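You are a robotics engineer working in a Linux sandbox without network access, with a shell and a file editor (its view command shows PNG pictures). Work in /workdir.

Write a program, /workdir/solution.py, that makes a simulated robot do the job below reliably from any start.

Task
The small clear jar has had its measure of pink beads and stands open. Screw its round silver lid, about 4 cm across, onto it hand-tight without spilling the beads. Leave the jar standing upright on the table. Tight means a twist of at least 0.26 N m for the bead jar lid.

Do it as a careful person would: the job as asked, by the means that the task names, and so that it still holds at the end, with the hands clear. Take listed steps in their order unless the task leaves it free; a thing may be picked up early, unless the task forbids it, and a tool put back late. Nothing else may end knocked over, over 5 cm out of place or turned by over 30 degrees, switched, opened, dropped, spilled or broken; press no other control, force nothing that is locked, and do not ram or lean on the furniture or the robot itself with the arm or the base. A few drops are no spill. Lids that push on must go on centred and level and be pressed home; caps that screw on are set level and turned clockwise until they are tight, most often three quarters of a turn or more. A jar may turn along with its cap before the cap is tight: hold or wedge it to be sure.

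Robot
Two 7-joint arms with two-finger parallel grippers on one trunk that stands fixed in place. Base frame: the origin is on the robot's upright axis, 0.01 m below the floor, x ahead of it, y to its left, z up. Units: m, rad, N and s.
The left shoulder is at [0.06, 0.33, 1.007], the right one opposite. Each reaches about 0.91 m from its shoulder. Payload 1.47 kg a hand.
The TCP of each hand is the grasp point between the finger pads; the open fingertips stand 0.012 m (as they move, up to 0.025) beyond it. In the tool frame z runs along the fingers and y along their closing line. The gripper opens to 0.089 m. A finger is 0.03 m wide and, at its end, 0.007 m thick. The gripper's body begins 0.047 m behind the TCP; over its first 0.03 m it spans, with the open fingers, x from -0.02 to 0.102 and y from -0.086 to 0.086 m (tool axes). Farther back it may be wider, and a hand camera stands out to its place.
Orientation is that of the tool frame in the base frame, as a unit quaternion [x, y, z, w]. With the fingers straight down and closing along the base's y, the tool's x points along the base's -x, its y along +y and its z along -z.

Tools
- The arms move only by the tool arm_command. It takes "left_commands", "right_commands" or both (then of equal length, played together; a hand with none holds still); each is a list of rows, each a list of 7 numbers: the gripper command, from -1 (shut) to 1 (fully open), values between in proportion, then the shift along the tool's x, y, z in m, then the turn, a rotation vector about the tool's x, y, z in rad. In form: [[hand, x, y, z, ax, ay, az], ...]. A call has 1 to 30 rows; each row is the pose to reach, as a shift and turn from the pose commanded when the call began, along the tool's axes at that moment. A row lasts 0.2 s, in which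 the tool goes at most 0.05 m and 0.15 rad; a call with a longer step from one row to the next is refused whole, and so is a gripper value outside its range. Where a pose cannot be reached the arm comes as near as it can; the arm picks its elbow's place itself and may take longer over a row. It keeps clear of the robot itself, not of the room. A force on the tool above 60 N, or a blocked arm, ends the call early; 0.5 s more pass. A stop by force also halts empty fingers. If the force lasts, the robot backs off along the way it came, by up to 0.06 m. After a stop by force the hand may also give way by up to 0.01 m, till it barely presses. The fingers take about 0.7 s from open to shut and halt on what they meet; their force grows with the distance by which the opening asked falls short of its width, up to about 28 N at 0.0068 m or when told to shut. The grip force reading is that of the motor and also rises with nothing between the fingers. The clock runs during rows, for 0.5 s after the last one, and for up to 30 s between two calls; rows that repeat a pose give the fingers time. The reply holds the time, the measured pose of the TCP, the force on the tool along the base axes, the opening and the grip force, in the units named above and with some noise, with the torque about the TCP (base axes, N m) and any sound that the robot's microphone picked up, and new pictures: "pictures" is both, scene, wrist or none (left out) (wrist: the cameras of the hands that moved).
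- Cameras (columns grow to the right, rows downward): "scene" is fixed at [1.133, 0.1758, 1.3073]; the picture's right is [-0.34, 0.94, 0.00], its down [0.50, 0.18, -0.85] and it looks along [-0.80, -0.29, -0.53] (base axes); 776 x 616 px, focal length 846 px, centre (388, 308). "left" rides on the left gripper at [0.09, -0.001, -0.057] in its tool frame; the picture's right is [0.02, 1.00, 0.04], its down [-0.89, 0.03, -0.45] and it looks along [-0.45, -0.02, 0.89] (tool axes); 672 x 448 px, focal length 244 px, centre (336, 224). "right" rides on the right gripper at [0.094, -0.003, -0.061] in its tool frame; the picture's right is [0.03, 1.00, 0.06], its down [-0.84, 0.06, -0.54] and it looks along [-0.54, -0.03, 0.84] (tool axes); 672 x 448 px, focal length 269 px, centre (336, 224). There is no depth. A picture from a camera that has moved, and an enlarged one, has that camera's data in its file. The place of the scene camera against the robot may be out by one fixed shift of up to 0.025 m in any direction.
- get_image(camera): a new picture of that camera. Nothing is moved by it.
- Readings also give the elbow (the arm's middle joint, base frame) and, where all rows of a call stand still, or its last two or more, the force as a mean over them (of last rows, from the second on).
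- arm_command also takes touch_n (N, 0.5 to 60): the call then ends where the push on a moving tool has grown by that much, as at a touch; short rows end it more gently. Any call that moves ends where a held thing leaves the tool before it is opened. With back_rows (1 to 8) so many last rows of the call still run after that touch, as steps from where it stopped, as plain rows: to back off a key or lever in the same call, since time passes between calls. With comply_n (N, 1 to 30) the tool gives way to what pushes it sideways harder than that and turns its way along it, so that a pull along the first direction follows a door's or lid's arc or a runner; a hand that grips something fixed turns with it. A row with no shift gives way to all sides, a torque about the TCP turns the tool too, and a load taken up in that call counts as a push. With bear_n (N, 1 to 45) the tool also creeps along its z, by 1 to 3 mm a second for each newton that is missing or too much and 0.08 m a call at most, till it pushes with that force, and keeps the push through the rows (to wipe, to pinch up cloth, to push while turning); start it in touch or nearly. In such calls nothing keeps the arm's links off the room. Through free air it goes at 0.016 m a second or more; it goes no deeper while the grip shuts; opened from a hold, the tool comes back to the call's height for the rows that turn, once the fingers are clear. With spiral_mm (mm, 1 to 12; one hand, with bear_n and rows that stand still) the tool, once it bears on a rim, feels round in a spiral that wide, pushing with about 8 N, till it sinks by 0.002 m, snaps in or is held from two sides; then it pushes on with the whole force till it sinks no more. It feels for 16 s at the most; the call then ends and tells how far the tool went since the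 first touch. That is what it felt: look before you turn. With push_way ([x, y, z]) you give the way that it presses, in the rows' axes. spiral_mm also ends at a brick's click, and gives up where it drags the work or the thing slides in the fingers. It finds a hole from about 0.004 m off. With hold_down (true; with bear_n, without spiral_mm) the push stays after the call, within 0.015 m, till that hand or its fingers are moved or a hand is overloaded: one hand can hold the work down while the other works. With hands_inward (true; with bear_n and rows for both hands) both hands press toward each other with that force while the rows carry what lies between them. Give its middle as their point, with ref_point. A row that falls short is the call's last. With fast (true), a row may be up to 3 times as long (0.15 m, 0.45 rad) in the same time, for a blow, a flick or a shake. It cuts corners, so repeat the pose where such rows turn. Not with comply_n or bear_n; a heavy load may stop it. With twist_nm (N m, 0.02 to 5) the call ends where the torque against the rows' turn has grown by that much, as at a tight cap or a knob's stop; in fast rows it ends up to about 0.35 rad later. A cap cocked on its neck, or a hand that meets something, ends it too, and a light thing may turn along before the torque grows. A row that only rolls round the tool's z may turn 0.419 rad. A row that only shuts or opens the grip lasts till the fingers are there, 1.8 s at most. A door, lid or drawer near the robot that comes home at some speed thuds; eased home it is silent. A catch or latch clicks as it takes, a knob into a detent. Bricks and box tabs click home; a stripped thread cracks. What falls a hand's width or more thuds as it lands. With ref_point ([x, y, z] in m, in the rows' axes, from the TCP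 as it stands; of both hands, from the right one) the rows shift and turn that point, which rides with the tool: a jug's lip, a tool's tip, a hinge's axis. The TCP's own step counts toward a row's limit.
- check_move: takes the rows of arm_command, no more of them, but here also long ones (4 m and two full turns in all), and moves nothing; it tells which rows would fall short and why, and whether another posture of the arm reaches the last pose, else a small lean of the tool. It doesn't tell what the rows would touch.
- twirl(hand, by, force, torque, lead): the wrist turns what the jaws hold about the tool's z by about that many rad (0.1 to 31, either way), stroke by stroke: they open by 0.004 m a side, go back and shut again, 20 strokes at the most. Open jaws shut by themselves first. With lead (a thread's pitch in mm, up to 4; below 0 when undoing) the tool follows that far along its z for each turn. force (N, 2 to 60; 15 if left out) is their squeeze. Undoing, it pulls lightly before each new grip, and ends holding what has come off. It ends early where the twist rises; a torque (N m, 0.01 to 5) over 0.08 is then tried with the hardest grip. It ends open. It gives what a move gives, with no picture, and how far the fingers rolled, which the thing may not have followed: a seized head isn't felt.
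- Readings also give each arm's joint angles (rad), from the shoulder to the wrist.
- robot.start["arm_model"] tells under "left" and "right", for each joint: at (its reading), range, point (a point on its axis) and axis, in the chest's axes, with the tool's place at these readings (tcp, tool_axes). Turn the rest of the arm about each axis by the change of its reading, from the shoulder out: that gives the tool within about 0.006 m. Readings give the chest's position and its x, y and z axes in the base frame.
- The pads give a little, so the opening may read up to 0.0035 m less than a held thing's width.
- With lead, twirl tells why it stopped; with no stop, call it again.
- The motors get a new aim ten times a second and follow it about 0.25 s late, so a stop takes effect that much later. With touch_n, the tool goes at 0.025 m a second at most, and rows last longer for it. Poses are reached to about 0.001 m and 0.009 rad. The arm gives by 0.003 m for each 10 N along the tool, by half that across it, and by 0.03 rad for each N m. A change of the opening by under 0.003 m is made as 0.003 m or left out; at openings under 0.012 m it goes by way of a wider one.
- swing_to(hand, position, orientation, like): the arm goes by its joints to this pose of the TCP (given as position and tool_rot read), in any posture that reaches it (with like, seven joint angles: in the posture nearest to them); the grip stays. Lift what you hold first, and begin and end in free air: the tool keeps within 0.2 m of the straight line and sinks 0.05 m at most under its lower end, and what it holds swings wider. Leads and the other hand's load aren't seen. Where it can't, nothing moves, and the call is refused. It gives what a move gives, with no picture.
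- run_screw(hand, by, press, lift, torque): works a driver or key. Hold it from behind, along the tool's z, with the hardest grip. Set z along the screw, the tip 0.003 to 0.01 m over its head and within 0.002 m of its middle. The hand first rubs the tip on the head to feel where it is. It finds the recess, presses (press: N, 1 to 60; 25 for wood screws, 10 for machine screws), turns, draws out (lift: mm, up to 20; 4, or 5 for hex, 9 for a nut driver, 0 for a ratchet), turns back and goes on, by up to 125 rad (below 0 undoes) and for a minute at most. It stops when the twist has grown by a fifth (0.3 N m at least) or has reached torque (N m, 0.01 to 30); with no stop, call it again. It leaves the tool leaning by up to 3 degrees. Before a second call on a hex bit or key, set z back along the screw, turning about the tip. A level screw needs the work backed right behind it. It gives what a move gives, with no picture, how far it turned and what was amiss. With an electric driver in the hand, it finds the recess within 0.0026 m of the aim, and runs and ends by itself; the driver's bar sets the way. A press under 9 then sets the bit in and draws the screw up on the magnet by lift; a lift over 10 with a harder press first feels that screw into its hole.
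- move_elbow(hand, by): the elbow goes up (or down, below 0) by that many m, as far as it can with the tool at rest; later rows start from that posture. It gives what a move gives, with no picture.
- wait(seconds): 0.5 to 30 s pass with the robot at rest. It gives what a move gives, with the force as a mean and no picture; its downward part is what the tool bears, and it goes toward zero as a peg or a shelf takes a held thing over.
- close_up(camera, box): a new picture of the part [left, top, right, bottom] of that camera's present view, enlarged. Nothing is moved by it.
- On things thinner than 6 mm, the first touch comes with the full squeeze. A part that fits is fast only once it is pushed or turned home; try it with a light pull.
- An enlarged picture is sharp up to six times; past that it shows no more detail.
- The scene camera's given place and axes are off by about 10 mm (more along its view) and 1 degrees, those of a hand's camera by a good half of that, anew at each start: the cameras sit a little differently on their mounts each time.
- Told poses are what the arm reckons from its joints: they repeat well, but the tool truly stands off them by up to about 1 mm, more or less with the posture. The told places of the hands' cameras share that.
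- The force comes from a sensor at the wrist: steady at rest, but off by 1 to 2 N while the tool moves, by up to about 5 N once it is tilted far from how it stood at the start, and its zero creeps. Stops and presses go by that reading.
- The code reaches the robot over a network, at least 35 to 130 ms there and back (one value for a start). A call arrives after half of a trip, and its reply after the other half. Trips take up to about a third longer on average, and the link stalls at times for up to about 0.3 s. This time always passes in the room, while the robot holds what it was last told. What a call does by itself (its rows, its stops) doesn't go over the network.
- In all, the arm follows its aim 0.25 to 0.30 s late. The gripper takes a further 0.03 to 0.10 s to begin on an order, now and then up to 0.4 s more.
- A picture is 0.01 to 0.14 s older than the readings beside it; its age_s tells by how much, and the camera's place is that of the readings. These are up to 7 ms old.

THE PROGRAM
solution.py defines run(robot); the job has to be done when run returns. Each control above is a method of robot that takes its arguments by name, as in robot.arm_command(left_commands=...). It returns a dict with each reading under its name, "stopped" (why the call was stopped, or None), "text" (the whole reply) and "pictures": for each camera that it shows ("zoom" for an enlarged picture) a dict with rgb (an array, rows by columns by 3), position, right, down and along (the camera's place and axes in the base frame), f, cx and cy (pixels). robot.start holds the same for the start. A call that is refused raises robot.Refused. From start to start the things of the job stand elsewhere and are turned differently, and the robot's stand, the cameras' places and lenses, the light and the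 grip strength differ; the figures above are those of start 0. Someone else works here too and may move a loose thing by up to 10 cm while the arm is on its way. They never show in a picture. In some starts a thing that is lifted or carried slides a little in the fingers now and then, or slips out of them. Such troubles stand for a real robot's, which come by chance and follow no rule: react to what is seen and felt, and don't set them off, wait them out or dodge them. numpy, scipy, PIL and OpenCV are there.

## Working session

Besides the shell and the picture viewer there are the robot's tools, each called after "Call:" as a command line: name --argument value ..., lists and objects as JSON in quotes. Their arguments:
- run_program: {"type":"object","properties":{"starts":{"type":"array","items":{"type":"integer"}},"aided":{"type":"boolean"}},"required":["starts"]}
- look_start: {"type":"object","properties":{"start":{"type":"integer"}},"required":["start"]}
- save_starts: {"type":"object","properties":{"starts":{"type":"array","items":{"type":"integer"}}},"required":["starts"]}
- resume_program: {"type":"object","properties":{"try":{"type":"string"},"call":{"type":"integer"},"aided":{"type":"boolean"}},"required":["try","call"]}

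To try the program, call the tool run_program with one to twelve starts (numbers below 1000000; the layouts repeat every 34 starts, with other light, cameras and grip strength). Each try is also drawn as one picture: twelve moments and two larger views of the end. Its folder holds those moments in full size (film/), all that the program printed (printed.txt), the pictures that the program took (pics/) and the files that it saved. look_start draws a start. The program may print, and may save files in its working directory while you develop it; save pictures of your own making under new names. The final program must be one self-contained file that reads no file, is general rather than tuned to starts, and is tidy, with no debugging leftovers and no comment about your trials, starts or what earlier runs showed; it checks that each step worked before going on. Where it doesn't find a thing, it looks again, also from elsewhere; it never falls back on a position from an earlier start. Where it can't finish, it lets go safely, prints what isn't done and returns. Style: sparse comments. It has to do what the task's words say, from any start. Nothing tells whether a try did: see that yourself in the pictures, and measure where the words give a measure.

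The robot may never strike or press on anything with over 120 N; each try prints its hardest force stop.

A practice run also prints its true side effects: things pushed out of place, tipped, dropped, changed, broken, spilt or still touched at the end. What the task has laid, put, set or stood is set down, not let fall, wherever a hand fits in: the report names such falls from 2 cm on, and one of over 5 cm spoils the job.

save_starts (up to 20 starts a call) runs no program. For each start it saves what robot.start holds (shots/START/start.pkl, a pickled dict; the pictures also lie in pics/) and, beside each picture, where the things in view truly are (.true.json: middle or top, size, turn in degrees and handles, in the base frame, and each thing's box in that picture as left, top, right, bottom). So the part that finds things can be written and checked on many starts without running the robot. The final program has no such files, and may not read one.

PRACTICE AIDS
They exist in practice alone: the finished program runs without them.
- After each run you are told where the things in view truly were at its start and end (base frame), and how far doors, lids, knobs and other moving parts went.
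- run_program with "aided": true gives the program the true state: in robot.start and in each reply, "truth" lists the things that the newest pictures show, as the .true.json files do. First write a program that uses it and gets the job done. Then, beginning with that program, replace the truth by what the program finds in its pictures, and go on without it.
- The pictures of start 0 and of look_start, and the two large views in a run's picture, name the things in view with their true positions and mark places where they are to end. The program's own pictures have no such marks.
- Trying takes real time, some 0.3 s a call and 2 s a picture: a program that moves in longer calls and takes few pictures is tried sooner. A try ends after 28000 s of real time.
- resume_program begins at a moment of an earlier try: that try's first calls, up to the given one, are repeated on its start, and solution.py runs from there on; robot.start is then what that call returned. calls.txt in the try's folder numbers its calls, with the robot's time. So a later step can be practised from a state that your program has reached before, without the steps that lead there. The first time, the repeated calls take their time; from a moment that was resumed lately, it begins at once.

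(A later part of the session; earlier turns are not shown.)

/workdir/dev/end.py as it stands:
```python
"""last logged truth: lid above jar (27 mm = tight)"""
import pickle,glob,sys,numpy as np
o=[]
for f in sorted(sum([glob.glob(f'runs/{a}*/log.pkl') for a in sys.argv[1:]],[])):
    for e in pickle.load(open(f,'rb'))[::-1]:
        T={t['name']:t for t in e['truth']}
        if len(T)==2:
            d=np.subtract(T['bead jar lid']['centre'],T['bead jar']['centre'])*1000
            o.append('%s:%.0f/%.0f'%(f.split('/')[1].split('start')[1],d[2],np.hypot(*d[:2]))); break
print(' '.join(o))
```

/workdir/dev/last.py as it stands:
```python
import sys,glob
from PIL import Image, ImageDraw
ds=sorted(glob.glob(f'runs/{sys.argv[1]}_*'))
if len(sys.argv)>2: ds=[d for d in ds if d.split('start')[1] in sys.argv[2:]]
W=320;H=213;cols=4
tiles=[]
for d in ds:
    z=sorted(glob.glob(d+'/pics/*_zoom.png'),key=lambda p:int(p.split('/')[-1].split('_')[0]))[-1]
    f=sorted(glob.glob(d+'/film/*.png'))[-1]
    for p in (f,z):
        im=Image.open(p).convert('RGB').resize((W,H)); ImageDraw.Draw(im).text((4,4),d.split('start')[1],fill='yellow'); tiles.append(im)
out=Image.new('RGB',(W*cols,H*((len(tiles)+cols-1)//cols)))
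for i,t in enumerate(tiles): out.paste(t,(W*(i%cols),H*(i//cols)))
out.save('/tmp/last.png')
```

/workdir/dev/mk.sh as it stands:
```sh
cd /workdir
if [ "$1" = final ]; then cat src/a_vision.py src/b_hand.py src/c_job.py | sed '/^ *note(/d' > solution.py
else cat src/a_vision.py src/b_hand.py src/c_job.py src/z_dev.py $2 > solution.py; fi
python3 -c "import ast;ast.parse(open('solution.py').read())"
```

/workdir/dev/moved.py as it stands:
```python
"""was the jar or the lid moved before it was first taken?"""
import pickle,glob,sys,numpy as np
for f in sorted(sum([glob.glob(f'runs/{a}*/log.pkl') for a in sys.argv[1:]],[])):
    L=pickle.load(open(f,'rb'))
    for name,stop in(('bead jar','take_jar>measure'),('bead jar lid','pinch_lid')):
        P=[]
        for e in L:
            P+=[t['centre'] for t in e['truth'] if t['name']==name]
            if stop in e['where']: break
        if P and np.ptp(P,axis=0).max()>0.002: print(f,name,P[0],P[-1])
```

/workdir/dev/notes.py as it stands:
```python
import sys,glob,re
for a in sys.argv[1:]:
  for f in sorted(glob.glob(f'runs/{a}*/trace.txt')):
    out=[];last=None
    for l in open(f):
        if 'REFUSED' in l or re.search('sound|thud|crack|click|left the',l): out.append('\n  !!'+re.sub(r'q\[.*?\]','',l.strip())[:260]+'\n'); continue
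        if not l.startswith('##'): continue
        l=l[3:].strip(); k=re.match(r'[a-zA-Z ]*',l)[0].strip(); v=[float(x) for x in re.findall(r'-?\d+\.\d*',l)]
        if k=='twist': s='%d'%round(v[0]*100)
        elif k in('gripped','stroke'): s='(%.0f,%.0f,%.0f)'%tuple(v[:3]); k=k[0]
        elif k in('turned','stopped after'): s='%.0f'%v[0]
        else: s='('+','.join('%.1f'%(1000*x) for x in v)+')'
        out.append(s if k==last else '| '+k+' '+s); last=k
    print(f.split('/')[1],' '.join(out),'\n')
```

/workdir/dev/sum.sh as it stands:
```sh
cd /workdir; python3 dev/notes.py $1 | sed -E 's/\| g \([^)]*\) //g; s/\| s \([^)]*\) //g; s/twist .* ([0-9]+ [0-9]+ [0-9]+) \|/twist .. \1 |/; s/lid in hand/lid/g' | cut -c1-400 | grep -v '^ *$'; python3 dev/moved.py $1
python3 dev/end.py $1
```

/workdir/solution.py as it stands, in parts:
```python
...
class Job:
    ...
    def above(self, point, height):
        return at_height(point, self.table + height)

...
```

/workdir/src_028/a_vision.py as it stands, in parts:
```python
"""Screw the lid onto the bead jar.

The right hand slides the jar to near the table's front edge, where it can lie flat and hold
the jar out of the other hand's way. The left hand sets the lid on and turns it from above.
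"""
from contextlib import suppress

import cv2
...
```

Call:
run_program --starts '[224,225,226,227,228,229,230,231,232,233,31234,470235]'

```text
start 224: the program ran to its end; ended at 163 s after 103 calls; force stops 0; side effects: none; picture: runs/032_start224/film.png
truly, at the start (base frame, m): bead jar middle [0.804, -0.078, 0.793], turned -60.0 degrees; bead jar lid middle [0.699, 0.105, 0.769], turned -85.0 degrees
truly, at the end (base frame, m): bead jar middle [0.805, -0.077, 0.793], turned -63.0 degrees
truly, parts that move: striped card cover turns from 0 (shut) to 110 (open) degrees: 20.8 at the start, 20.8 to 20.8 on the way, 20.8 at the end; pink envelope flap turns from 180 (shut) to 10 (open) degrees: 172 at the start, 172 to 172 on the way, 172 at the end; blank kraft card cover turns from 0 (shut) to 110 (open) degrees: 23.2 at the start, 23.2 to 23.2 on the way, 23.2 at the end; kraft greeting card cover turns from 0 (shut) to 110 (open) degrees: 50 at the start, 50 to 50 on the way, 50 at the end
Done: the lid came tight at 0.54 N m after 273 degrees

start 225: the program ran to its end; ended at 179 s after 113 calls; force stops 0; side effects: none; picture: runs/032_start225/film.png
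truly, at the start (base frame, m): bead jar middle [0.625, 0.172, 0.797], turned 24.0 degrees; bead jar lid middle [0.639, 0.092, 0.774], turned -83.0 degrees; blank kraft card cover middle [0.718, 0.585, 0.787], turned to 23.4 degrees (shut 0.0, open 110.0); blank kraft card middle [0.72, 0.582, 0.769], turned -64.0 degrees; card trimming middle [0.674, 0.622, 0.768], turned -116.0 degrees
truly, at the end (base frame, m): bead jar middle [0.626, 0.172, 0.797], turned 26.0 degrees; bead jar lid middle [0.626, 0.172, 0.824], turned 78.0 degrees; blank kraft card cover middle [0.718, 0.585, 0.787], turned to 23.4 degrees (shut 0.0, open 110.0); blank kraft card middle [0.72, 0.582, 0.769], turned -64.0 degrees
truly, parts that move: blank kraft card cover turns from 0 (shut) to 110 (open) degrees: 23.4 at the start, 23.4 to 23.4 on the way, 23.4 at the end; striped card cover turns from 0 (shut) to 110 (open) degrees: 20.8 at the start, 20.8 to 20.8 on the way, 20.8 at the end; kraft greeting card cover turns from 0 (shut) to 110 (open) degrees: 50 at the start, 50 to 50 on the way, 50 at the end
Done: the lid came tight at 0.53 N m after 271 degrees

start 226: the program ran to its end; ended at 171 s after 104 calls; force stops 0; side effects: none; picture: runs/032_start226/film.png
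truly, at the start (base frame, m): bead jar middle [0.715, -0.159, 0.784], turned 98.0 degrees; bead jar lid middle [0.663, 0.048, 0.761], turned -86.0 degrees
truly, at the end (base frame, m): bead jar middle [0.718, -0.159, 0.784], turned 95.0 degrees; bead jar lid middle [0.718, -0.159, 0.811], turned 50.0 degrees
truly, parts that move: striped card cover turns from 0 (shut) to 110 (open) degrees: 20.8 at the start, 20.8 to 20.8 on the way, 20.8 at the end; blank kraft card cover turns from 0 (shut) to 110 (open) degrees: 23.2 at the start, 23.2 to 23.2 on the way, 23.2 at the end
Done: the lid came tight at 0.59 N m after 272 degrees

start 227: the program ran to its end; ended at 190 s after 127 calls; force stops 0; side effects: none; picture: runs/032_start227/film.png
truly, at the start (base frame, m): bead jar middle [0.546, -0.354, 0.78], turned 124.0 degrees; bead jar lid middle [0.682, -0.035, 0.756], turned -96.0 degrees
truly, at the end (base frame, m): bead jar middle [0.547, -0.355, 0.78], turned 121.0 degrees; bead jar lid middle [0.547, -0.355, 0.807], turned 28.0 degrees
truly, parts that move: pink envelope flap turns from 180 (shut) to 10 (open) degrees: 172 at the start, 172 to 172 on the way, 172 at the end; striped card cover turns from 0 (shut) to 110 (open) degrees: 20.8 at the start, 20.8 to 20.8 on the way, 20.8 at the end; kraft greeting card cover turns from 0 (shut) to 110 (open) degrees: 50 at the start, 50 to 50 on the way, 50 at the end
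Done: the lid came tight at 0.72 N m after 272 degrees

start 228: the program ran to its end; ended at 182 s after 125 calls; force stops 0; side effects: none; picture: runs/032_start228/film.png
truly, at the start (base frame, m): bead jar middle [0.718, -0.277, 0.794], turned 143.0 degrees; bead jar lid middle [0.671, 0.017, 0.77], turned -94.0 degrees
truly, at the end (base frame, m): bead jar middle [0.718, -0.278, 0.794], turned 142.0 degrees; bead jar lid middle [0.718, -0.278, 0.821], turned 30.0 degrees
truly, parts that move: striped card cover turns from 0 (shut) to 110 (open) degrees: 20.8 at the start, 20.8 to 20.8 on the way, 20.8 at the end; blank kraft card cover turns from 0 (shut) to 110 (open) degrees: 23.2 at the start, 23.2 to 23.2 on the way, 23.2 at the end; kraft greeting card cover turns from 0 (shut) to 110 (open) degrees: 50 at the start, 50 to 50 on the way, 50 at the end
Done: the lid came tight at 0.70 N m after 274 degrees

start 229: the program ran to its end; ended at 195 s after 131 calls; force stops 0; side effects: none; picture: runs/032_start229/film.png
truly, at the start (base frame, m): bead jar middle [0.63, -0.292, 0.795], turned -70.0 degrees; bead jar lid middle [0.637, 0.028, 0.772], turned -90.0 degrees
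truly, at the end (base frame, m): bead jar middle [0.631, -0.291, 0.795], turned -70.0 degrees; bead jar lid middle [0.631, -0.291, 0.822], turned 36.0 degrees
truly, parts that move: striped card cover turns from 0 (shut) to 110 (open) degrees: 20.8 at the start, 20.8 to 20.8 on the way, 20.8 at the end; blank kraft card cover turns from 0 (shut) to 110 (open) degrees: 23.2 at the start, 23.2 to 23.2 on the way, 23.2 at the end; pink envelope flap turns from 180 (shut) to 10 (open) degrees: 172 at the start, 172 to 172 on the way, 172 at the end; kraft greeting card cover turns from 0 (shut) to 110 (open) degrees: 50 at the start, 50 to 50 on the way, 50 at the end
Done: the lid came tight at 0.67 N m after 273 degrees

start 230: the program ran to its end; ended at 161 s after 104 calls; force stops 0; side effects: none; picture: runs/032_start230/film.png
truly, at the start (base frame, m): bead jar middle [0.638, -0.191, 0.798], turned -100.0 degrees; bead jar lid middle [0.666, 0.093, 0.774], turned -90.0 degrees
truly, at the end (base frame, m): bead jar middle [0.638, -0.192, 0.798], turned -102.0 degrees; bead jar lid middle [0.638, -0.192, 0.825], turned 38.0 degrees; envelope middle [0.794, -0.443, 0.771], turned -131.0 degrees
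truly, parts that move: striped card cover turns from 0 (shut) to 110 (open) degrees: 20.8 at the start, 20.8 to 20.8 on the way, 20.8 at the end; blank kraft card cover turns from 0 (shut) to 110 (open) degrees: 23.2 at the start, 23.2 to 23.2 on the way, 23.2 at the end; pink envelope flap turns from 180 (shut) to 10 (open) degrees: 172 at the start, 172 to 172 on the way, 172 at the end; kraft greeting card cover turns from 0 (shut) to 110 (open) degrees: 50 at the start, 50 to 50 on the way, 50 at the end
Done: the lid came tight at 0.65 N m after 270 degrees

start 231: the program ran to its end; ended at 254 s after 156 calls; force stops 0; side effects: none; picture: runs/032_start231/film.png
truly, at the start (base frame, m): bead jar middle [0.717, -0.092, 0.796], turned 106.0 degrees; bead jar lid middle [0.674, 0.03, 0.772], turned -89.0 degrees
truly, at the end (base frame, m): bead jar middle [0.717, -0.091, 0.796], turned 100.0 degrees
truly, parts that move: striped card cover turns from 0 (shut) to 110 (open) degrees: 20.8 at the start, 20.8 to 20.8 on the way, 20.8 at the end; blank kraft card cover turns from 0 (shut) to 110 (open) degrees: 23.2 at the start, 23.2 to 23.2 on the way, 23.2 at the end; kraft greeting card cover turns from 0 (shut) to 110 (open) degrees: 50 at the start, 50 to 50 on the way, 50 at the end
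Setback: the lid's thread did not catch
Done: the lid came tight at 0.69 N m after 233 degrees

start 232: the program ran to its end; ended at 184 s after 116 calls; force stops 0; side effects: none; picture: runs/032_start232/film.png
truly, at the start (base frame, m): bead jar middle [0.768, -0.101, 0.785], turned 113.0 degrees; bead jar lid middle [0.679, 0.013, 0.762], turned -92.0 degrees
truly, at the end (base frame, m): bead jar middle [0.768, -0.099, 0.785], turned 110.0 degrees
truly, parts that move: blank kraft card cover turns from 0 (shut) to 110 (open) degrees: 23.2 at the start, 23.2 to 23.2 on the way, 23.2 at the end; striped card cover turns from 0 (shut) to 110 (open) degrees: 20.8 at the start, 20.8 to 20.8 on the way, 20.8 at the end
Done: the lid came tight at 0.70 N m after 273 degrees

start 233: the program ran to its end; ended at 166 s after 105 calls; force stops 0; side effects: none; picture: runs/032_start233/film.png
truly, at the start (base frame, m): bead jar middle [0.618, -0.303, 0.798], turned -101.0 degrees; bead jar lid middle [0.685, 0.071, 0.774], turned -91.0 degrees
truly, at the end (base frame, m): bead jar middle [0.617, -0.304, 0.798], turned -100.0 degrees; bead jar lid middle [0.617, -0.304, 0.825], turned 27.0 degrees
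truly, parts that move: striped card cover turns from 0 (shut) to 110 (open) degrees: 20.8 at the start, 20.8 to 20.8 on the way, 20.8 at the end; blank kraft card cover turns from 0 (shut) to 110 (open) degrees: 23.2 at the start, 23.2 to 23.2 on the way, 23.2 at the end; pink envelope flap turns from 180 (shut) to 10 (open) degrees: 172 at the start, 172 to 172 on the way, 172 at the end; kraft greeting card cover turns from 0 (shut) to 110 (open) degrees: 50 at the start, 50 to 50 on the way, 50 at the end
Done: the lid came tight at 0.70 N m after 269 degrees

start 31234: the program ran to its end; ended at 180 s after 119 calls; force stops 0; side effects: none; picture: runs/032_start31234/film.png
truly, at the start (base frame, m): bead jar middle [0.715, -0.159, 0.784], turned 98.0 degrees; bead jar lid middle [0.663, 0.048, 0.761], turned -86.0 degrees; word sticker middle [0.902, -0.242, 0.761], turned -175.0 degrees; word sticker middle [0.902, -0.229, 0.761], turned -175.0 degrees; word sticker middle [0.909, -0.266, 0.761], turned -175.0 degrees; word sticker middle [0.912, -0.278, 0.761], turned -175.0 degrees; word sticker middle [0.909, -0.253, 0.761], turned -175.0 degrees; word sticker middle [0.904, -0.216, 0.761], turned -175.0 degrees
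truly, at the end (base frame, m): bead jar middle [0.71, -0.16, 0.784], turned 95.0 degrees; bead jar lid middle [0.71, -0.16, 0.811], turned 48.0 degrees
truly, parts that move: striped card cover turns from 0 (shut) to 110 (open) degrees: 20.8 at the start, 20.8 to 20.8 on the way, 20.8 at the end; blank kraft card cover turns from 0 (shut) to 110 (open) degrees: 23.2 at the start, 23.2 to 23.2 on the way, 23.2 at the end
Done: the lid came tight at 0.62 N m after 272 degrees

start 470235: the program ran to its end; ended at 184 s after 117 calls; force stops 0; side effects: none; picture: runs/032_start470235/film.png
truly, at the start (base frame, m): bead jar middle [0.757, -0.204, 0.781], turned -112.0 degrees; bead jar lid middle [0.719, 0.084, 0.758], turned -89.0 degrees
truly, at the end (base frame, m): bead jar middle [0.748, -0.208, 0.781], turned -120.0 degrees; bead jar lid middle [0.748, -0.208, 0.808], turned 35.0 degrees
truly, parts that move: pink envelope flap turns from 180 (shut) to 10 (open) degrees: 172 at the start, 172 to 172 on the way, 172 at the end; striped card cover turns from 0 (shut) to 110 (open) degrees: 20.8 at the start, 20.8 to 20.8 on the way, 20.8 at the end; kraft greeting card cover turns from 0 (shut) to 110 (open) degrees: 50 at the start, 50 to 50 on the way, 50 at the end
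Done: the lid came tight at 0.54 N m after 279 degrees
```

```bash
cd /workdir && sh dev/sum.sh 032
```

```text
032_start224 | lid (0.9,-0.4,1.1) | touch (-0.1,0.3,4.5) | pull (1.7,-1.2) | stopped after 270 | twist 15 33 54 | turned 273 
032_start225 | lid (1.3,-0.6,1.2) | touch (0.4,0.1,4.4) | pull (1.9,-2.2) | stopped after 269 | twist 31 53 | turned 271 
032_start226 | lid (-0.0,0.2,0.2) | touch (0.1,-0.0,4.4) | pull (1.4,-1.3) | stopped after 269 | twist 18 39 59 | turned 272 
032_start227 | lid (1.3,-0.1,1.7) | touch (-0.1,-0.1,4.3) | pull (2.5,-2.5) | stopped after 270 | twist 28 52 72 | turned 272 
032_start228 | lid (1.1,-0.1,1.1) | touch (-0.1,0.0,4.7) | pull (1.4,-1.1) | stopped after 254 | twist .. 33 49 70 | turned 274 
  !!105 work>put_back>swing swing_to REFUSED it found no way there; nothing moved
032_start229 | lid (-0.3,-0.5,0.7) | touch (0.1,0.3,3.3) | pull (1.8,-0.5) | stopped after 251 | twist .. 30 43 67 | turned 273 
032_start230 | lid (1.6,-0.0,0.3) | touch (0.3,0.5,4.4) | pull (1.9,-5.1) | stopped after 267 | twist 29 51 65 | turned 270 
032_start231 | lid (1.0,0.7,1.2) | touch (0.1,-0.2,4.3) | pull (5.8,-2.5) (1.3,-1.6) | stopped after 230 | twist 30 48 69 | turned 233 
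032_start232 | lid (1.2,-0.7,0.6) | touch (0.0,-0.1,4.3) | pull (1.2,-0.4) | stopped after 265 | twist .. 28 52 70 | turned 273 
032_start233 | lid (1.4,0.6,-1.0) | touch (-0.2,0.0,5.8) | pull (2.5,-2.0) | stopped after 266 | twist 30 46 70 | turned 269 
032_start31234 | lid (1.7,-0.0,-1.7) | touch (0.3,0.3,6.0) | pull (1.7,-1.5) | stopped after 259 | twist .. 40 46 62 | turned 272 
032_start470235 | lid (0.2,-0.1,-0.8) | touch (-0.3,-0.0,4.5) | pull (2.3,-1.6) | stopped after 266 | twist .. 45 49 54 | turned 279 
  !!97 work>put_back>swing swing_to REFUSED it found no way there; nothing moved
```

```bash
cd /workdir && grep "seat_lid\|caught\|## pull" runs/032_start231/trace.txt | sed -E 's/ q\[[^]]*\]//' | cut -c1-170; echo; grep "take_jar\|carry_jar\|measure .* jar\|put_back" runs/032_start470235/trace.txt | sed -E 's/ q\[[^]]*\]//' | cut -c1-150
```

```text
48 work>seat_lid>move l t76.6 p[0.5862,-0.109,0.8523] yaw27.7 F[-0.2,0.0,0.1] Tz-0.01 g0.0405 
49 work>seat_lid>settle>nudge>move l t77.6 p[0.5862,-0.109,0.8518] yaw27.7 F[-0.3,-0.1,0.1] Tz-0.01 g0.0405 
50 work>seat_lid>settle>nudge>move l t78.5 p[0.5862,-0.1091,0.8519] yaw27.7 F[-0.2,-0.1,-0.3] Tz0.0 g0.0405 
51 work>seat_lid>settle>nudge>move l t79.6 p[0.5852,-0.1094,0.8521] yaw27.7 F[0.3,-0.2,0.1] Tz-0.01 g0.0405 
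52 work>seat_lid>settle>nudge>move l t80.5 p[0.5853,-0.1093,0.852] yaw27.7 F[0.2,0.1,0.1] Tz-0.01 g0.0405 
53 work>seat_lid>nudge>move l t83.1 p[0.5856,-0.1087,0.8461] yaw27.7 F[0.2,-0.3,0.3] Tz-0.01 g0.0405 stopped in row 10 (left hand): the force on the tool changed by as mu
54 work>seat_lid>nudge>move l t84.0 p[0.5857,-0.1087,0.8461] yaw27.7 F[0.0,0.2,2.0] Tz-0.01 g0.0405 
55 work>seat_lid>roll>move l t87.5 p[0.5853,-0.1093,0.8456] yaw-17.4 F[1.9,-2.9,2.5] Tz0.0 g0.0405 
56 work>seat_lid>caught>move l t89.0 p[0.5853,-0.1092,0.8459] yaw-17.2 F[2.5,-2.2,-1.8] Tz-0.01 g0.0405 
57 work>seat_lid>caught>move l t91.4 p[0.5851,-0.1096,0.8517] yaw-17.2 F[-0.4,-1.4,-2.5] Tz-0.01 g0.0405 
## pull 0.0058 -0.0025
58 work>seat_lid>caught>move l t92.5 p[0.5851,-0.1099,0.8486] yaw-17.4 F[-1.1,-0.4,3.2] Tz-0.01 g0.0405 
59 let_go>release_lid>clear_rim>caught>move l t94.6 p[0.5853,-0.11,0.8509] yaw-17.2 F[-0.4,-0.4,-0.5] Tz-0.01 g0.0405 
60 let_go>release_lid>clear_rim>caught>move l t96.3 p[0.5855,-0.1101,0.8522] yaw-17.2 F[-0.5,0.0,-1.6] Tz-0.01 g0.0405 stopped in row 5 (left hand): the force on the tool
## pull 0.0013 -0.0016
61 let_go>release_lid>clear_rim>caught>move l t97.2 p[0.5853,-0.11,0.8507] yaw-17.1 F[0.0,0.5,2.9] Tz0.0 g0.0405 

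   measure open jar [ 0.764 -0.202  0.76 ] -> [ 0.7576 -0.2051  0.7557]
8 work>fetch_jar>take_jar>move r t16.6 p[0.7297,-0.2137,0.8644] yaw15.7 F[0.0,-0.8,0.3] Tz0.09 g0.0888 
9 work>fetch_jar>take_jar>refind>measure>look>picture right 
   measure open jar [ 0.7576 -0.2051  0.7557] -> [ 0.7583 -0.2039  0.7528]
10 work>fetch_jar>take_jar>move r t20.5 p[0.7562,-0.2058,0.7943] yaw15.6 F[0.1,-0.3,0.2] Tz0.03 g0.0888 
11 work>fetch_jar>take_jar>measure>look>picture right 
   measure open jar [ 0.7583 -0.2039  0.7528] -> [ 0.7578 -0.2032  0.7528]
12 work>fetch_jar>take_jar>grip r t21.8 p[0.7561,-0.2058,0.7941] yaw15.6 F[0.2,-0.3,0.1] Tz0.03 g0.0601 
13 work>fetch_jar>take_jar>grip r t23.6 p[0.7561,-0.2058,0.7942] yaw15.6 F[0.1,-0.4,-0.1] Tz0.05 g0.0473 
16 work>fetch_jar>carry_jar>move r t24.9 p[0.7561,-0.2055,0.7968] yaw15.6 F[-0.1,-0.4,-0.7] Tz0.04 g0.0473 
17 work>fetch_jar>carry_jar>move r t28.8 p[0.6215,-0.058,0.7965] yaw27.6 F[0.0,-0.2,-0.5] Tz0.03 g0.0468 
18 work>fetch_jar>carry_jar>nudge>move r t30.3 p[0.6225,-0.058,0.7943] yaw27.4 F[0.0,-0.4,0.3] Tz0.03 g0.0464 stopped in row 5 (right hand): the force
   measure open jar [ 0.6242 -0.0575  0.7528] -> [ 0.6234 -0.0575  0.7533]
   measure open jar [ 0.6234 -0.0575  0.7533] -> [ 0.6225 -0.0572  0.7538]
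   measure open jar [ 0.6225 -0.0572  0.7538] -> [ 0.6228 -0.057   0.7533]
   measure open jar [ 0.6229 -0.0571  0.7533] -> [ 0.6227 -0.0566  0.7533]
97 work>put_back>swing swing_to REFUSED it found no way there; nothing moved
98 work>put_back>swing r t157.2 p[0.5991,-0.0671,0.9655] yaw31.8 F[0.3,-0.8,0.0] Tz0.12 g0.0884 
99 work>put_back>take_jar>move r t158.8 p[0.5979,-0.0736,0.8619] yaw31.4 F[-0.5,-0.7,-0.2] Tz0.03 g0.0884 
100 work>put_back>take_jar>refind>measure>look>picture right 
   measure closed jar [ 0.6227 -0.0566  0.7533] -> [ 0.6237 -0.0573  0.7536]
101 work>put_back>take_jar>move r t162.5 p[0.6221,-0.0594,0.7957] yaw31.4 F[0.1,-0.4,0.0] Tz0.04 g0.0884 
102 work>put_back>take_jar>measure>look>picture right 
   measure closed jar [ 0.6237 -0.0573  0.7536] -> [ 0.6236 -0.0567  0.752 ]
103 work>put_back>take_jar>grip r t164.0 p[0.622,-0.0595,0.7956] yaw31.4 F[-0.1,-0.5,-0.3] Tz0.05 g0.0596 
104 work>put_back>take_jar>grip r t165.6 p[0.622,-0.0596,0.7956] yaw31.4 F[-0.2,-0.6,-0.1] Tz0.05 g0.0468 
105 work>put_back>carry_jar>move r t166.5 p[0.622,-0.0596,0.7984] yaw31.4 F[0.1,-0.7,-0.8] Tz0.06 g0.0468 
106 work>put_back>carry_jar>move r t170.1 p[0.7562,-0.206,0.7989] yaw15.7 F[0.2,-0.3,-0.1] Tz0.04 g0.046 
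107 work>put_back>carry_jar>nudge>move r t171.4 p[0.7562,-0.2062,0.799] yaw15.7 F[0.6,-0.7,0.3] Tz0.09 g0.046 stopped in row 3 (right hand): the force
108 work>put_back>release_jar>grip r t172.5 p[0.7562,-0.2062,0.7988] yaw15.7 F[0.3,-0.5,-0.4] Tz0.06 g0.0565 
109 work>put_back>release_jar>grip r t173.6 p[0.7562,-0.2062,0.7988] yaw15.7 F[0.1,-0.6,-0.2] Tz0.07 g0.0888 
110 work>put_back>release_jar>rise>move r t175.2 p[0.7557,-0.2062,0.8632] yaw15.7 F[0.1,-0.6,-0.4] Tz0.07 g0.0888 
111 work>put_back>release_jar>rise>move r t176.6 p[0.6496,-0.225,0.9527] yaw15.5 F[0.0,-1.4,0.3] Tz0.15 g0.0888 
112 work>put_back>release_jar>grip r t177.5 p[0.6499,-0.2245,0.953] yaw15.7 F[0.1,-0.4,-0.1] Tz0.03 g0.0888 
113 work>put_back>refind>measure>look>picture right 
   measure closed jar [ 0.7586 -0.2052  0.7528] -> [ 0.7489 -0.209   0.7564]
```

```bash
cd /workdir && python3 - <<'E'
p='src/a_vision.py'
s=open(p).read()
old=s[:s.index('from contextlib')]
new='''"""Screw the lid onto the bead jar.

The right hand brings the jar near the table's front edge, where that hand can lie level and hold it
out of the other's way. The left hand sets the lid on and turns it from above. The closed jar goes
back to its place.
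"""
'''
open(p,'w').write(s.replace(old,new))
E
sh dev/mk.sh final; cp -r src src_033; python3 - <<'E'
import ast,re,collections
s=open('/workdir/solution.py').read(); t=ast.parse(s)
names=collections.Counter(re.findall(r'[A-Za-z_]\w*',s))
d=[n.name for n in ast.walk(t) if isinstance(n,(ast.FunctionDef,ast.ClassDef))]+[n.id for n in ast.walk(t) if isinstance(n,ast.Name) and isinstance(n.ctx,ast.Store)]+[n.attr for n in ast.walk(t) if isinstance(n,ast.Attribute) and isinstance(n.ctx,ast.Store)]+[a.arg for n in ast.walk(t) if isinstance(n,ast.arguments) for a in n.args]
print('used once:',sorted({x for x in d if names[x]<2}))
print('longest line',max(map(len,s.split('\n'))),'lines',s.count('\n'))
E
grep -n "#\|print(\|note(\|truth\|pickle" solution.py; md5sum solution.py
```

```text
used once: []
longest line 119 lines 890
18:DESK_HEIGHT = 0.76  # only sets the scale of the first search
22:COLLAR_R, COLLAR_HEIGHT = 0.0203, 0.0452  # the bright ring under the jar's neck
229:# Each thing is known by a pale level circle: its radius, its height, and a test of what it encloses.
443:INSET = 0.054  # the jar's axis from the table's edge: the level hand's body hangs off the table
450:LEAD, TRAVEL = 0.0005, 0.003  # of the thread: m per rad, and in all
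731:        self.sideways = rot[:, 1] * (error @ rot[:, 1])  # by which the two arms disagree
732:        ahead = 0.6 * rot[:, 0] * (error @ rot[:, 0])  # a picture is less sure along its line of sight
884:            print(f"Done: the lid came tight at {job.torque:.2f} N m after {np.degrees(job.turned):.0f} degrees")
887:            print(f"Setback: {setback}")
890:    print("Not done:", "the jar is not back in its place" if job.tight else "the lid is not screwed on tight")
d9950e9dff146f59426cf420ca34edb7  solution.py
```

Call:
run_program --starts '[234,235,236,237,5101,17342,88013,123456,340014,512345,777777,999983]'

```text
start 234: the program ran to its end; ended at 173 s after 115 calls; force stops 0; side effects: none; picture: runs/033_start234/film.png
truly, at the start (base frame, m): bead jar middle [0.739, -0.06, 0.79], turned 100.0 degrees
truly, at the end (base frame, m): bead jar middle [0.732, -0.062, 0.79], turned 102.0 degrees
truly, parts that move: striped card cover turns from 0 (shut) to 110 (open) degrees: 20.8 at the start, 20.8 to 20.8 on the way, 20.8 at the end; kraft greeting card cover turns from 0 (shut) to 110 (open) degrees: 50 at the start, 50 to 50 on the way, 50 at the end
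Done: the lid came tight at 0.57 N m after 277 degrees

start 235: the program ran to its end; ended at 297 s after 204 calls; force stops 0; side effects: none; picture: runs/033_start235/film.png
truly, at the start (base frame, m): bead jar middle [0.544, 0.037, 0.789], turned 58.0 degrees; bead jar lid middle [0.645, -0.005, 0.765], turned -95.0 degrees
truly, at the end (base frame, m): bead jar middle [0.543, 0.037, 0.789], turned 54.0 degrees; bead jar lid middle [0.543, 0.037, 0.816], turned 128.0 degrees; envelope middle [0.738, -0.532, 0.761], turned -90.0 degrees
truly, parts that move: striped card cover turns from 0 (shut) to 110 (open) degrees: 20.8 at the start, 20.8 to 20.8 on the way, 20.8 at the end; blank kraft card cover turns from 0 (shut) to 110 (open) degrees: 23.4 at the start, 23.4 to 23.4 on the way, 23.4 at the end; blank cream card cover turns from 0 (shut) to 110 (open) degrees: 23.3 at the start, 23.3 to 23.3 on the way, 23.3 at the end; kraft greeting card cover turns from 0 (shut) to 110 (open) degrees: 50 at the start, 50 to 50 on the way, 50 at the end; pink envelope flap turns from 180 (shut) to 10 (open) degrees: 172 at the start, 172 to 172 on the way, 172 at the end
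Setback: the lid slid in the fingers
Done: the lid came tight at 0.58 N m after 273 degrees

start 236: the program ran to its end; ended at 189 s after 133 calls; force stops 0; side effects: none; picture: runs/033_start236/film.png
truly, at the start (base frame, m): bead jar middle [0.601, -0.185, 0.786], turned -169.0 degrees; bead jar lid middle [0.638, -0.011, 0.762], turned -93.0 degrees; envelope middle [0.745, -0.555, 0.758], turned -110.0 degrees; pink envelope flap middle [0.778, -0.567, 0.763], turned to 172.0 degrees (shut 180.0, open 10.0); word sticker middle [0.878, -0.357, 0.763], turned 177.0 degrees; word sticker middle [0.877, -0.345, 0.763], turned 177.0 degrees; word sticker middle [0.873, -0.32, 0.763], turned 177.0 degrees; word sticker middle [0.878, -0.332, 0.763], turned 177.0 degrees; word sticker middle [0.875, -0.307, 0.763], turned 177.0 degrees; word sticker middle [0.879, -0.295, 0.763], turned 177.0 degrees
truly, at the end (base frame, m): bead jar middle [0.601, -0.185, 0.786], turned -177.0 degrees; bead jar lid middle [0.601, -0.185, 0.813], turned 39.0 degrees; envelope middle [0.745, -0.555, 0.758], turned -110.0 degrees
truly, parts that move: pink envelope flap turns from 180 (shut) to 10 (open) degrees: 172 at the start, 172 to 172 on the way, 172 at the end; striped card cover turns from 0 (shut) to 110 (open) degrees: 20.8 at the start, 20.8 to 20.8 on the way, 20.8 at the end; blank kraft card cover turns from 0 (shut) to 110 (open) degrees: 23.2 at the start, 23.2 to 23.2 on the way, 23.2 at the end; kraft greeting card cover turns from 0 (shut) to 110 (open) degrees: 50 at the start, 50 to 50 on the way, 50 at the end
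Done: the lid came tight at 0.76 N m after 277 degrees

start 237: the program ran to its end; ended at 165 s after 103 calls; force stops 0; side effects: none; picture: runs/033_start237/film.png
truly, at the start (base frame, m): bead jar middle [0.654, -0.373, 0.799], turned -61.0 degrees; bead jar lid middle [0.65, 0.019, 0.775], turned -94.0 degrees
truly, at the end (base frame, m): bead jar middle [0.653, -0.376, 0.799], turned -70.0 degrees; bead jar lid middle [0.653, -0.376, 0.826], turned 18.0 degrees; envelope middle [0.766, -0.524, 0.771], turned -112.0 degrees
truly, parts that move: striped card cover turns from 0 (shut) to 110 (open) degrees: 20.8 at the start, 20.8 to 20.8 on the way, 20.8 at the end; blank kraft card cover turns from 0 (shut) to 110 (open) degrees: 23.2 at the start, 23.2 to 23.2 on the way, 23.2 at the end; pink envelope flap turns from 180 (shut) to 10 (open) degrees: 172 at the start, 172 to 172 on the way, 172 at the end; kraft greeting card cover turns from 0 (shut) to 110 (open) degrees: 50 at the start, 50 to 50 on the way, 50 at the end
Done: the lid came tight at 0.60 N m after 272 degrees

start 5101: the program ran to its end; ended at 185 s after 126 calls; force stops 0; side effects: none; picture: runs/033_start5101/film.png
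truly, at the start (base frame, m): bead jar middle [0.599, 0.019, 0.787], turned 83.0 degrees; bead jar lid middle [0.708, 0.002, 0.764], turned -92.0 degrees
truly, at the end (base frame, m): bead jar middle [0.599, 0.019, 0.787], turned 79.0 degrees
truly, parts that move: striped card cover turns from 0 (shut) to 110 (open) degrees: 20.8 at the start, 20.8 to 20.8 on the way, 20.8 at the end; kraft greeting card cover turns from 0 (shut) to 110 (open) degrees: 50 at the start, 50 to 50 on the way, 50 at the end
Done: the lid came tight at 0.56 N m after 272 degrees

start 17342: the program ran to its end; ended at 290 s after 177 calls; force stops 0; side effects: none; picture: runs/033_start17342/film.png
truly, at the start (base frame, m): bead jar middle [0.768, -0.332, 0.786], turned -96.0 degrees; bead jar lid middle [0.671, 0.021, 0.763], turned -92.0 degrees
truly, at the end (base frame, m): bead jar middle [0.769, -0.328, 0.786], turned -100.0 degrees; bead jar lid middle [0.769, -0.328, 0.813], turned 91.0 degrees
truly, parts that move: striped card cover turns from 0 (shut) to 110 (open) degrees: 20.8 at the start, 20.8 to 20.8 on the way, 20.8 at the end; blank kraft card cover turns from 0 (shut) to 110 (open) degrees: 23.2 at the start, 23.2 to 23.2 on the way, 23.2 at the end; pink envelope flap turns from 180 (shut) to 10 (open) degrees: 172 at the start, 172 to 172 on the way, 172 at the end; kraft greeting card cover turns from 0 (shut) to 110 (open) degrees: 50 at the start, 50 to 50 on the way, 50 at the end
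Setback: the lid slid in the fingers
Done: the lid came tight at 0.66 N m after 269 degrees

start 88013: the program ran to its end; ended at 181 s after 122 calls; force stops 0; side effects: none; picture: runs/033_start88013/film.png
truly, at the start (base frame, m): bead jar middle [0.625, 0.172, 0.797], turned 24.0 degrees; bead jar lid middle [0.639, 0.092, 0.774], turned -83.0 degrees
truly, at the end (base frame, m): bead jar middle [0.625, 0.172, 0.797], turned 28.0 degrees; bead jar lid middle [0.625, 0.172, 0.824], turned 78.0 degrees; blank kraft card cover middle [0.718, 0.585, 0.787], turned to 23.2 degrees (shut 0.0, open 110.0); blank kraft card middle [0.72, 0.582, 0.769], turned -64.0 degrees
truly, parts that move: striped card cover turns from 0 (shut) to 110 (open) degrees: 20.8 at the start, 20.8 to 20.8 on the way, 20.8 at the end; blank kraft card cover turns from 0 (shut) to 110 (open) degrees: 23.2 at the start, 23.2 to 23.2 on the way, 23.2 at the end; kraft greeting card cover turns from 0 (shut) to 110 (open) degrees: 50 at the start, 50 to 50 on the way, 50 at the end
Done: the lid came tight at 0.54 N m after 268 degrees

start 123456: the program ran to its end; ended at 175 s after 108 calls; force stops 0; side effects: none; picture: runs/033_start123456/film.png
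truly, at the start (base frame, m): bead jar middle [0.768, -0.332, 0.786], turned -96.0 degrees; bead jar lid middle [0.671, 0.021, 0.763], turned -92.0 degrees; envelope middle [0.787, -0.494, 0.759], turned -125.0 degrees
truly, at the end (base frame, m): bead jar middle [0.769, -0.333, 0.786], turned -101.0 degrees; bead jar lid middle [0.769, -0.333, 0.813], turned 28.0 degrees
truly, parts that move: striped card cover turns from 0 (shut) to 110 (open) degrees: 20.8 at the start, 20.8 to 20.8 on the way, 20.8 at the end; blank kraft card cover turns from 0 (shut) to 110 (open) degrees: 23.2 at the start, 23.2 to 23.2 on the way, 23.2 at the end; pink envelope flap turns from 180 (shut) to 10 (open) degrees: 172 at the start, 172 to 172 on the way, 172 at the end; kraft greeting card cover turns from 0 (shut) to 110 (open) degrees: 50 at the start, 50 to 50 on the way, 50 at the end
Done: the lid came tight at 0.53 N m after 272 degrees

start 340014: the program ran to its end; ended at 177 s after 114 calls; force stops 0; side effects: none; picture: runs/033_start340014/film.png
truly, at the start (base frame, m): bead jar middle [0.595, -0.14, 0.792], turned 8.0 degrees
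truly, at the end (base frame, m): bead jar middle [0.596, -0.142, 0.792], turned 8.0 degrees; bead jar lid middle [0.596, -0.142, 0.819], turned 52.0 degrees; blank kraft card cover middle [0.748, 0.569, 0.782], turned to 23.4 degrees (shut 0.0, open 110.0)
truly, parts that move: striped card cover turns from 0 (shut) to 110 (open) degrees: 20.8 at the start, 20.8 to 20.8 on the way, 20.8 at the end; blank kraft card cover turns from 0 (shut) to 110 (open) degrees: 23.4 at the start, 23.4 to 23.4 on the way, 23.4 at the end; kraft greeting card cover turns from 0 (shut) to 110 (open) degrees: 50 at the start, 50 to 50 on the way, 50 at the end
Done: the lid came tight at 0.59 N m after 272 degrees

start 512345: the program ran to its end; ended at 185 s after 118 calls; force stops 0; side effects: none; picture: runs/033_start512345/film.png
truly, at the start (base frame, m): bead jar middle [0.654, -0.373, 0.799], turned -61.0 degrees; bead jar lid middle [0.65, 0.019, 0.775], turned -94.0 degrees
truly, at the end (base frame, m): bead jar middle [0.655, -0.374, 0.799], turned -74.0 degrees; bead jar lid middle [0.655, -0.374, 0.826], turned 12.0 degrees; envelope middle [0.766, -0.524, 0.771], turned -112.0 degrees
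truly, parts that move: striped card cover turns from 0 (shut) to 110 (open) degrees: 20.8 at the start, 20.8 to 20.8 on the way, 20.8 at the end; blank kraft card cover turns from 0 (shut) to 110 (open) degrees: 23.2 at the start, 23.2 to 23.2 on the way, 23.2 at the end; pink envelope flap turns from 180 (shut) to 10 (open) degrees: 172 at the start, 172 to 172 on the way, 172 at the end
Done: the lid came tight at 0.57 N m after 285 degrees

start 777777: the program ran to its end; ended at 164 s after 103 calls; force stops 0; side effects: none; picture: runs/033_start777777/film.png
truly, at the start (base frame, m): bead jar middle [0.717, -0.092, 0.796], turned 106.0 degrees; bead jar lid middle [0.674, 0.03, 0.772], turned -89.0 degrees
truly, at the end (base frame, m): bead jar middle [0.718, -0.093, 0.796], turned 99.0 degrees
truly, parts that move: striped card cover turns from 0 (shut) to 110 (open) degrees: 20.8 at the start, 20.8 to 20.8 on the way, 20.8 at the end; blank kraft card cover turns from 0 (shut) to 110 (open) degrees: 23.2 at the start, 23.2 to 23.2 on the way, 23.2 at the end; kraft greeting card cover turns from 0 (shut) to 110 (open) degrees: 50 at the start, 50 to 50 on the way, 50 at the end
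Done: the lid came tight at 0.55 N m after 276 degrees

start 999983: the program ran to its end; ended at 187 s after 131 calls; force stops 0; side effects: none; picture: runs/033_start999983/film.png
truly, at the start (base frame, m): bead jar middle [0.577, -0.022, 0.779], turned 113.0 degrees; bead jar lid middle [0.663, -0.034, 0.756], turned -96.0 degrees
truly, at the end (base frame, m): bead jar middle [0.578, -0.022, 0.779], turned 108.0 degrees
truly, parts that move: blank kraft card cover turns from 0 (shut) to 110 (open) degrees: 23.3 at the start, 23.3 to 23.3 on the way, 23.3 at the end; striped card cover turns from 0 (shut) to 110 (open) degrees: 20.8 at the start, 20.8 to 20.8 on the way, 20.8 at the end; kraft greeting card cover turns from 0 (shut) to 110 (open) degrees: 50 at the start, 50 to 50 on the way, 50 at the end
Done: the lid came tight at 0.55 N m after 273 degrees
```

```bash
cd /workdir && python3 dev/last.py 033 && python3 - <<'E'
import glob
from PIL import Image, ImageDraw
tiles=[]
for s in (235,17342):
    ps=sorted(glob.glob(f'runs/033_start{s}/pics/*_zoom.png'),key=lambda p:int(p.split('/')[-1].split('_')[0]))
    print(s,len(ps))
    for p in ps[6:-3]:
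        im=Image.open(p).convert('RGB').resize((210,140)); ImageDraw.Draw(im).text((3,3),f"{s} {p.split('/')[-1][:3]}",fill='yellow'); tiles.append(im)
    while len(tiles)%7: tiles.append(Image.new('RGB',(210,140)))
out=Image.new('RGB',(210*7,140*(len(tiles)//7)))
for i,t in enumerate(tiles): out.paste(t,(210*(i%7),140*(i//7)))
out.save('/tmp/slid.png')
E
```

```text
235 29
17342 27
```

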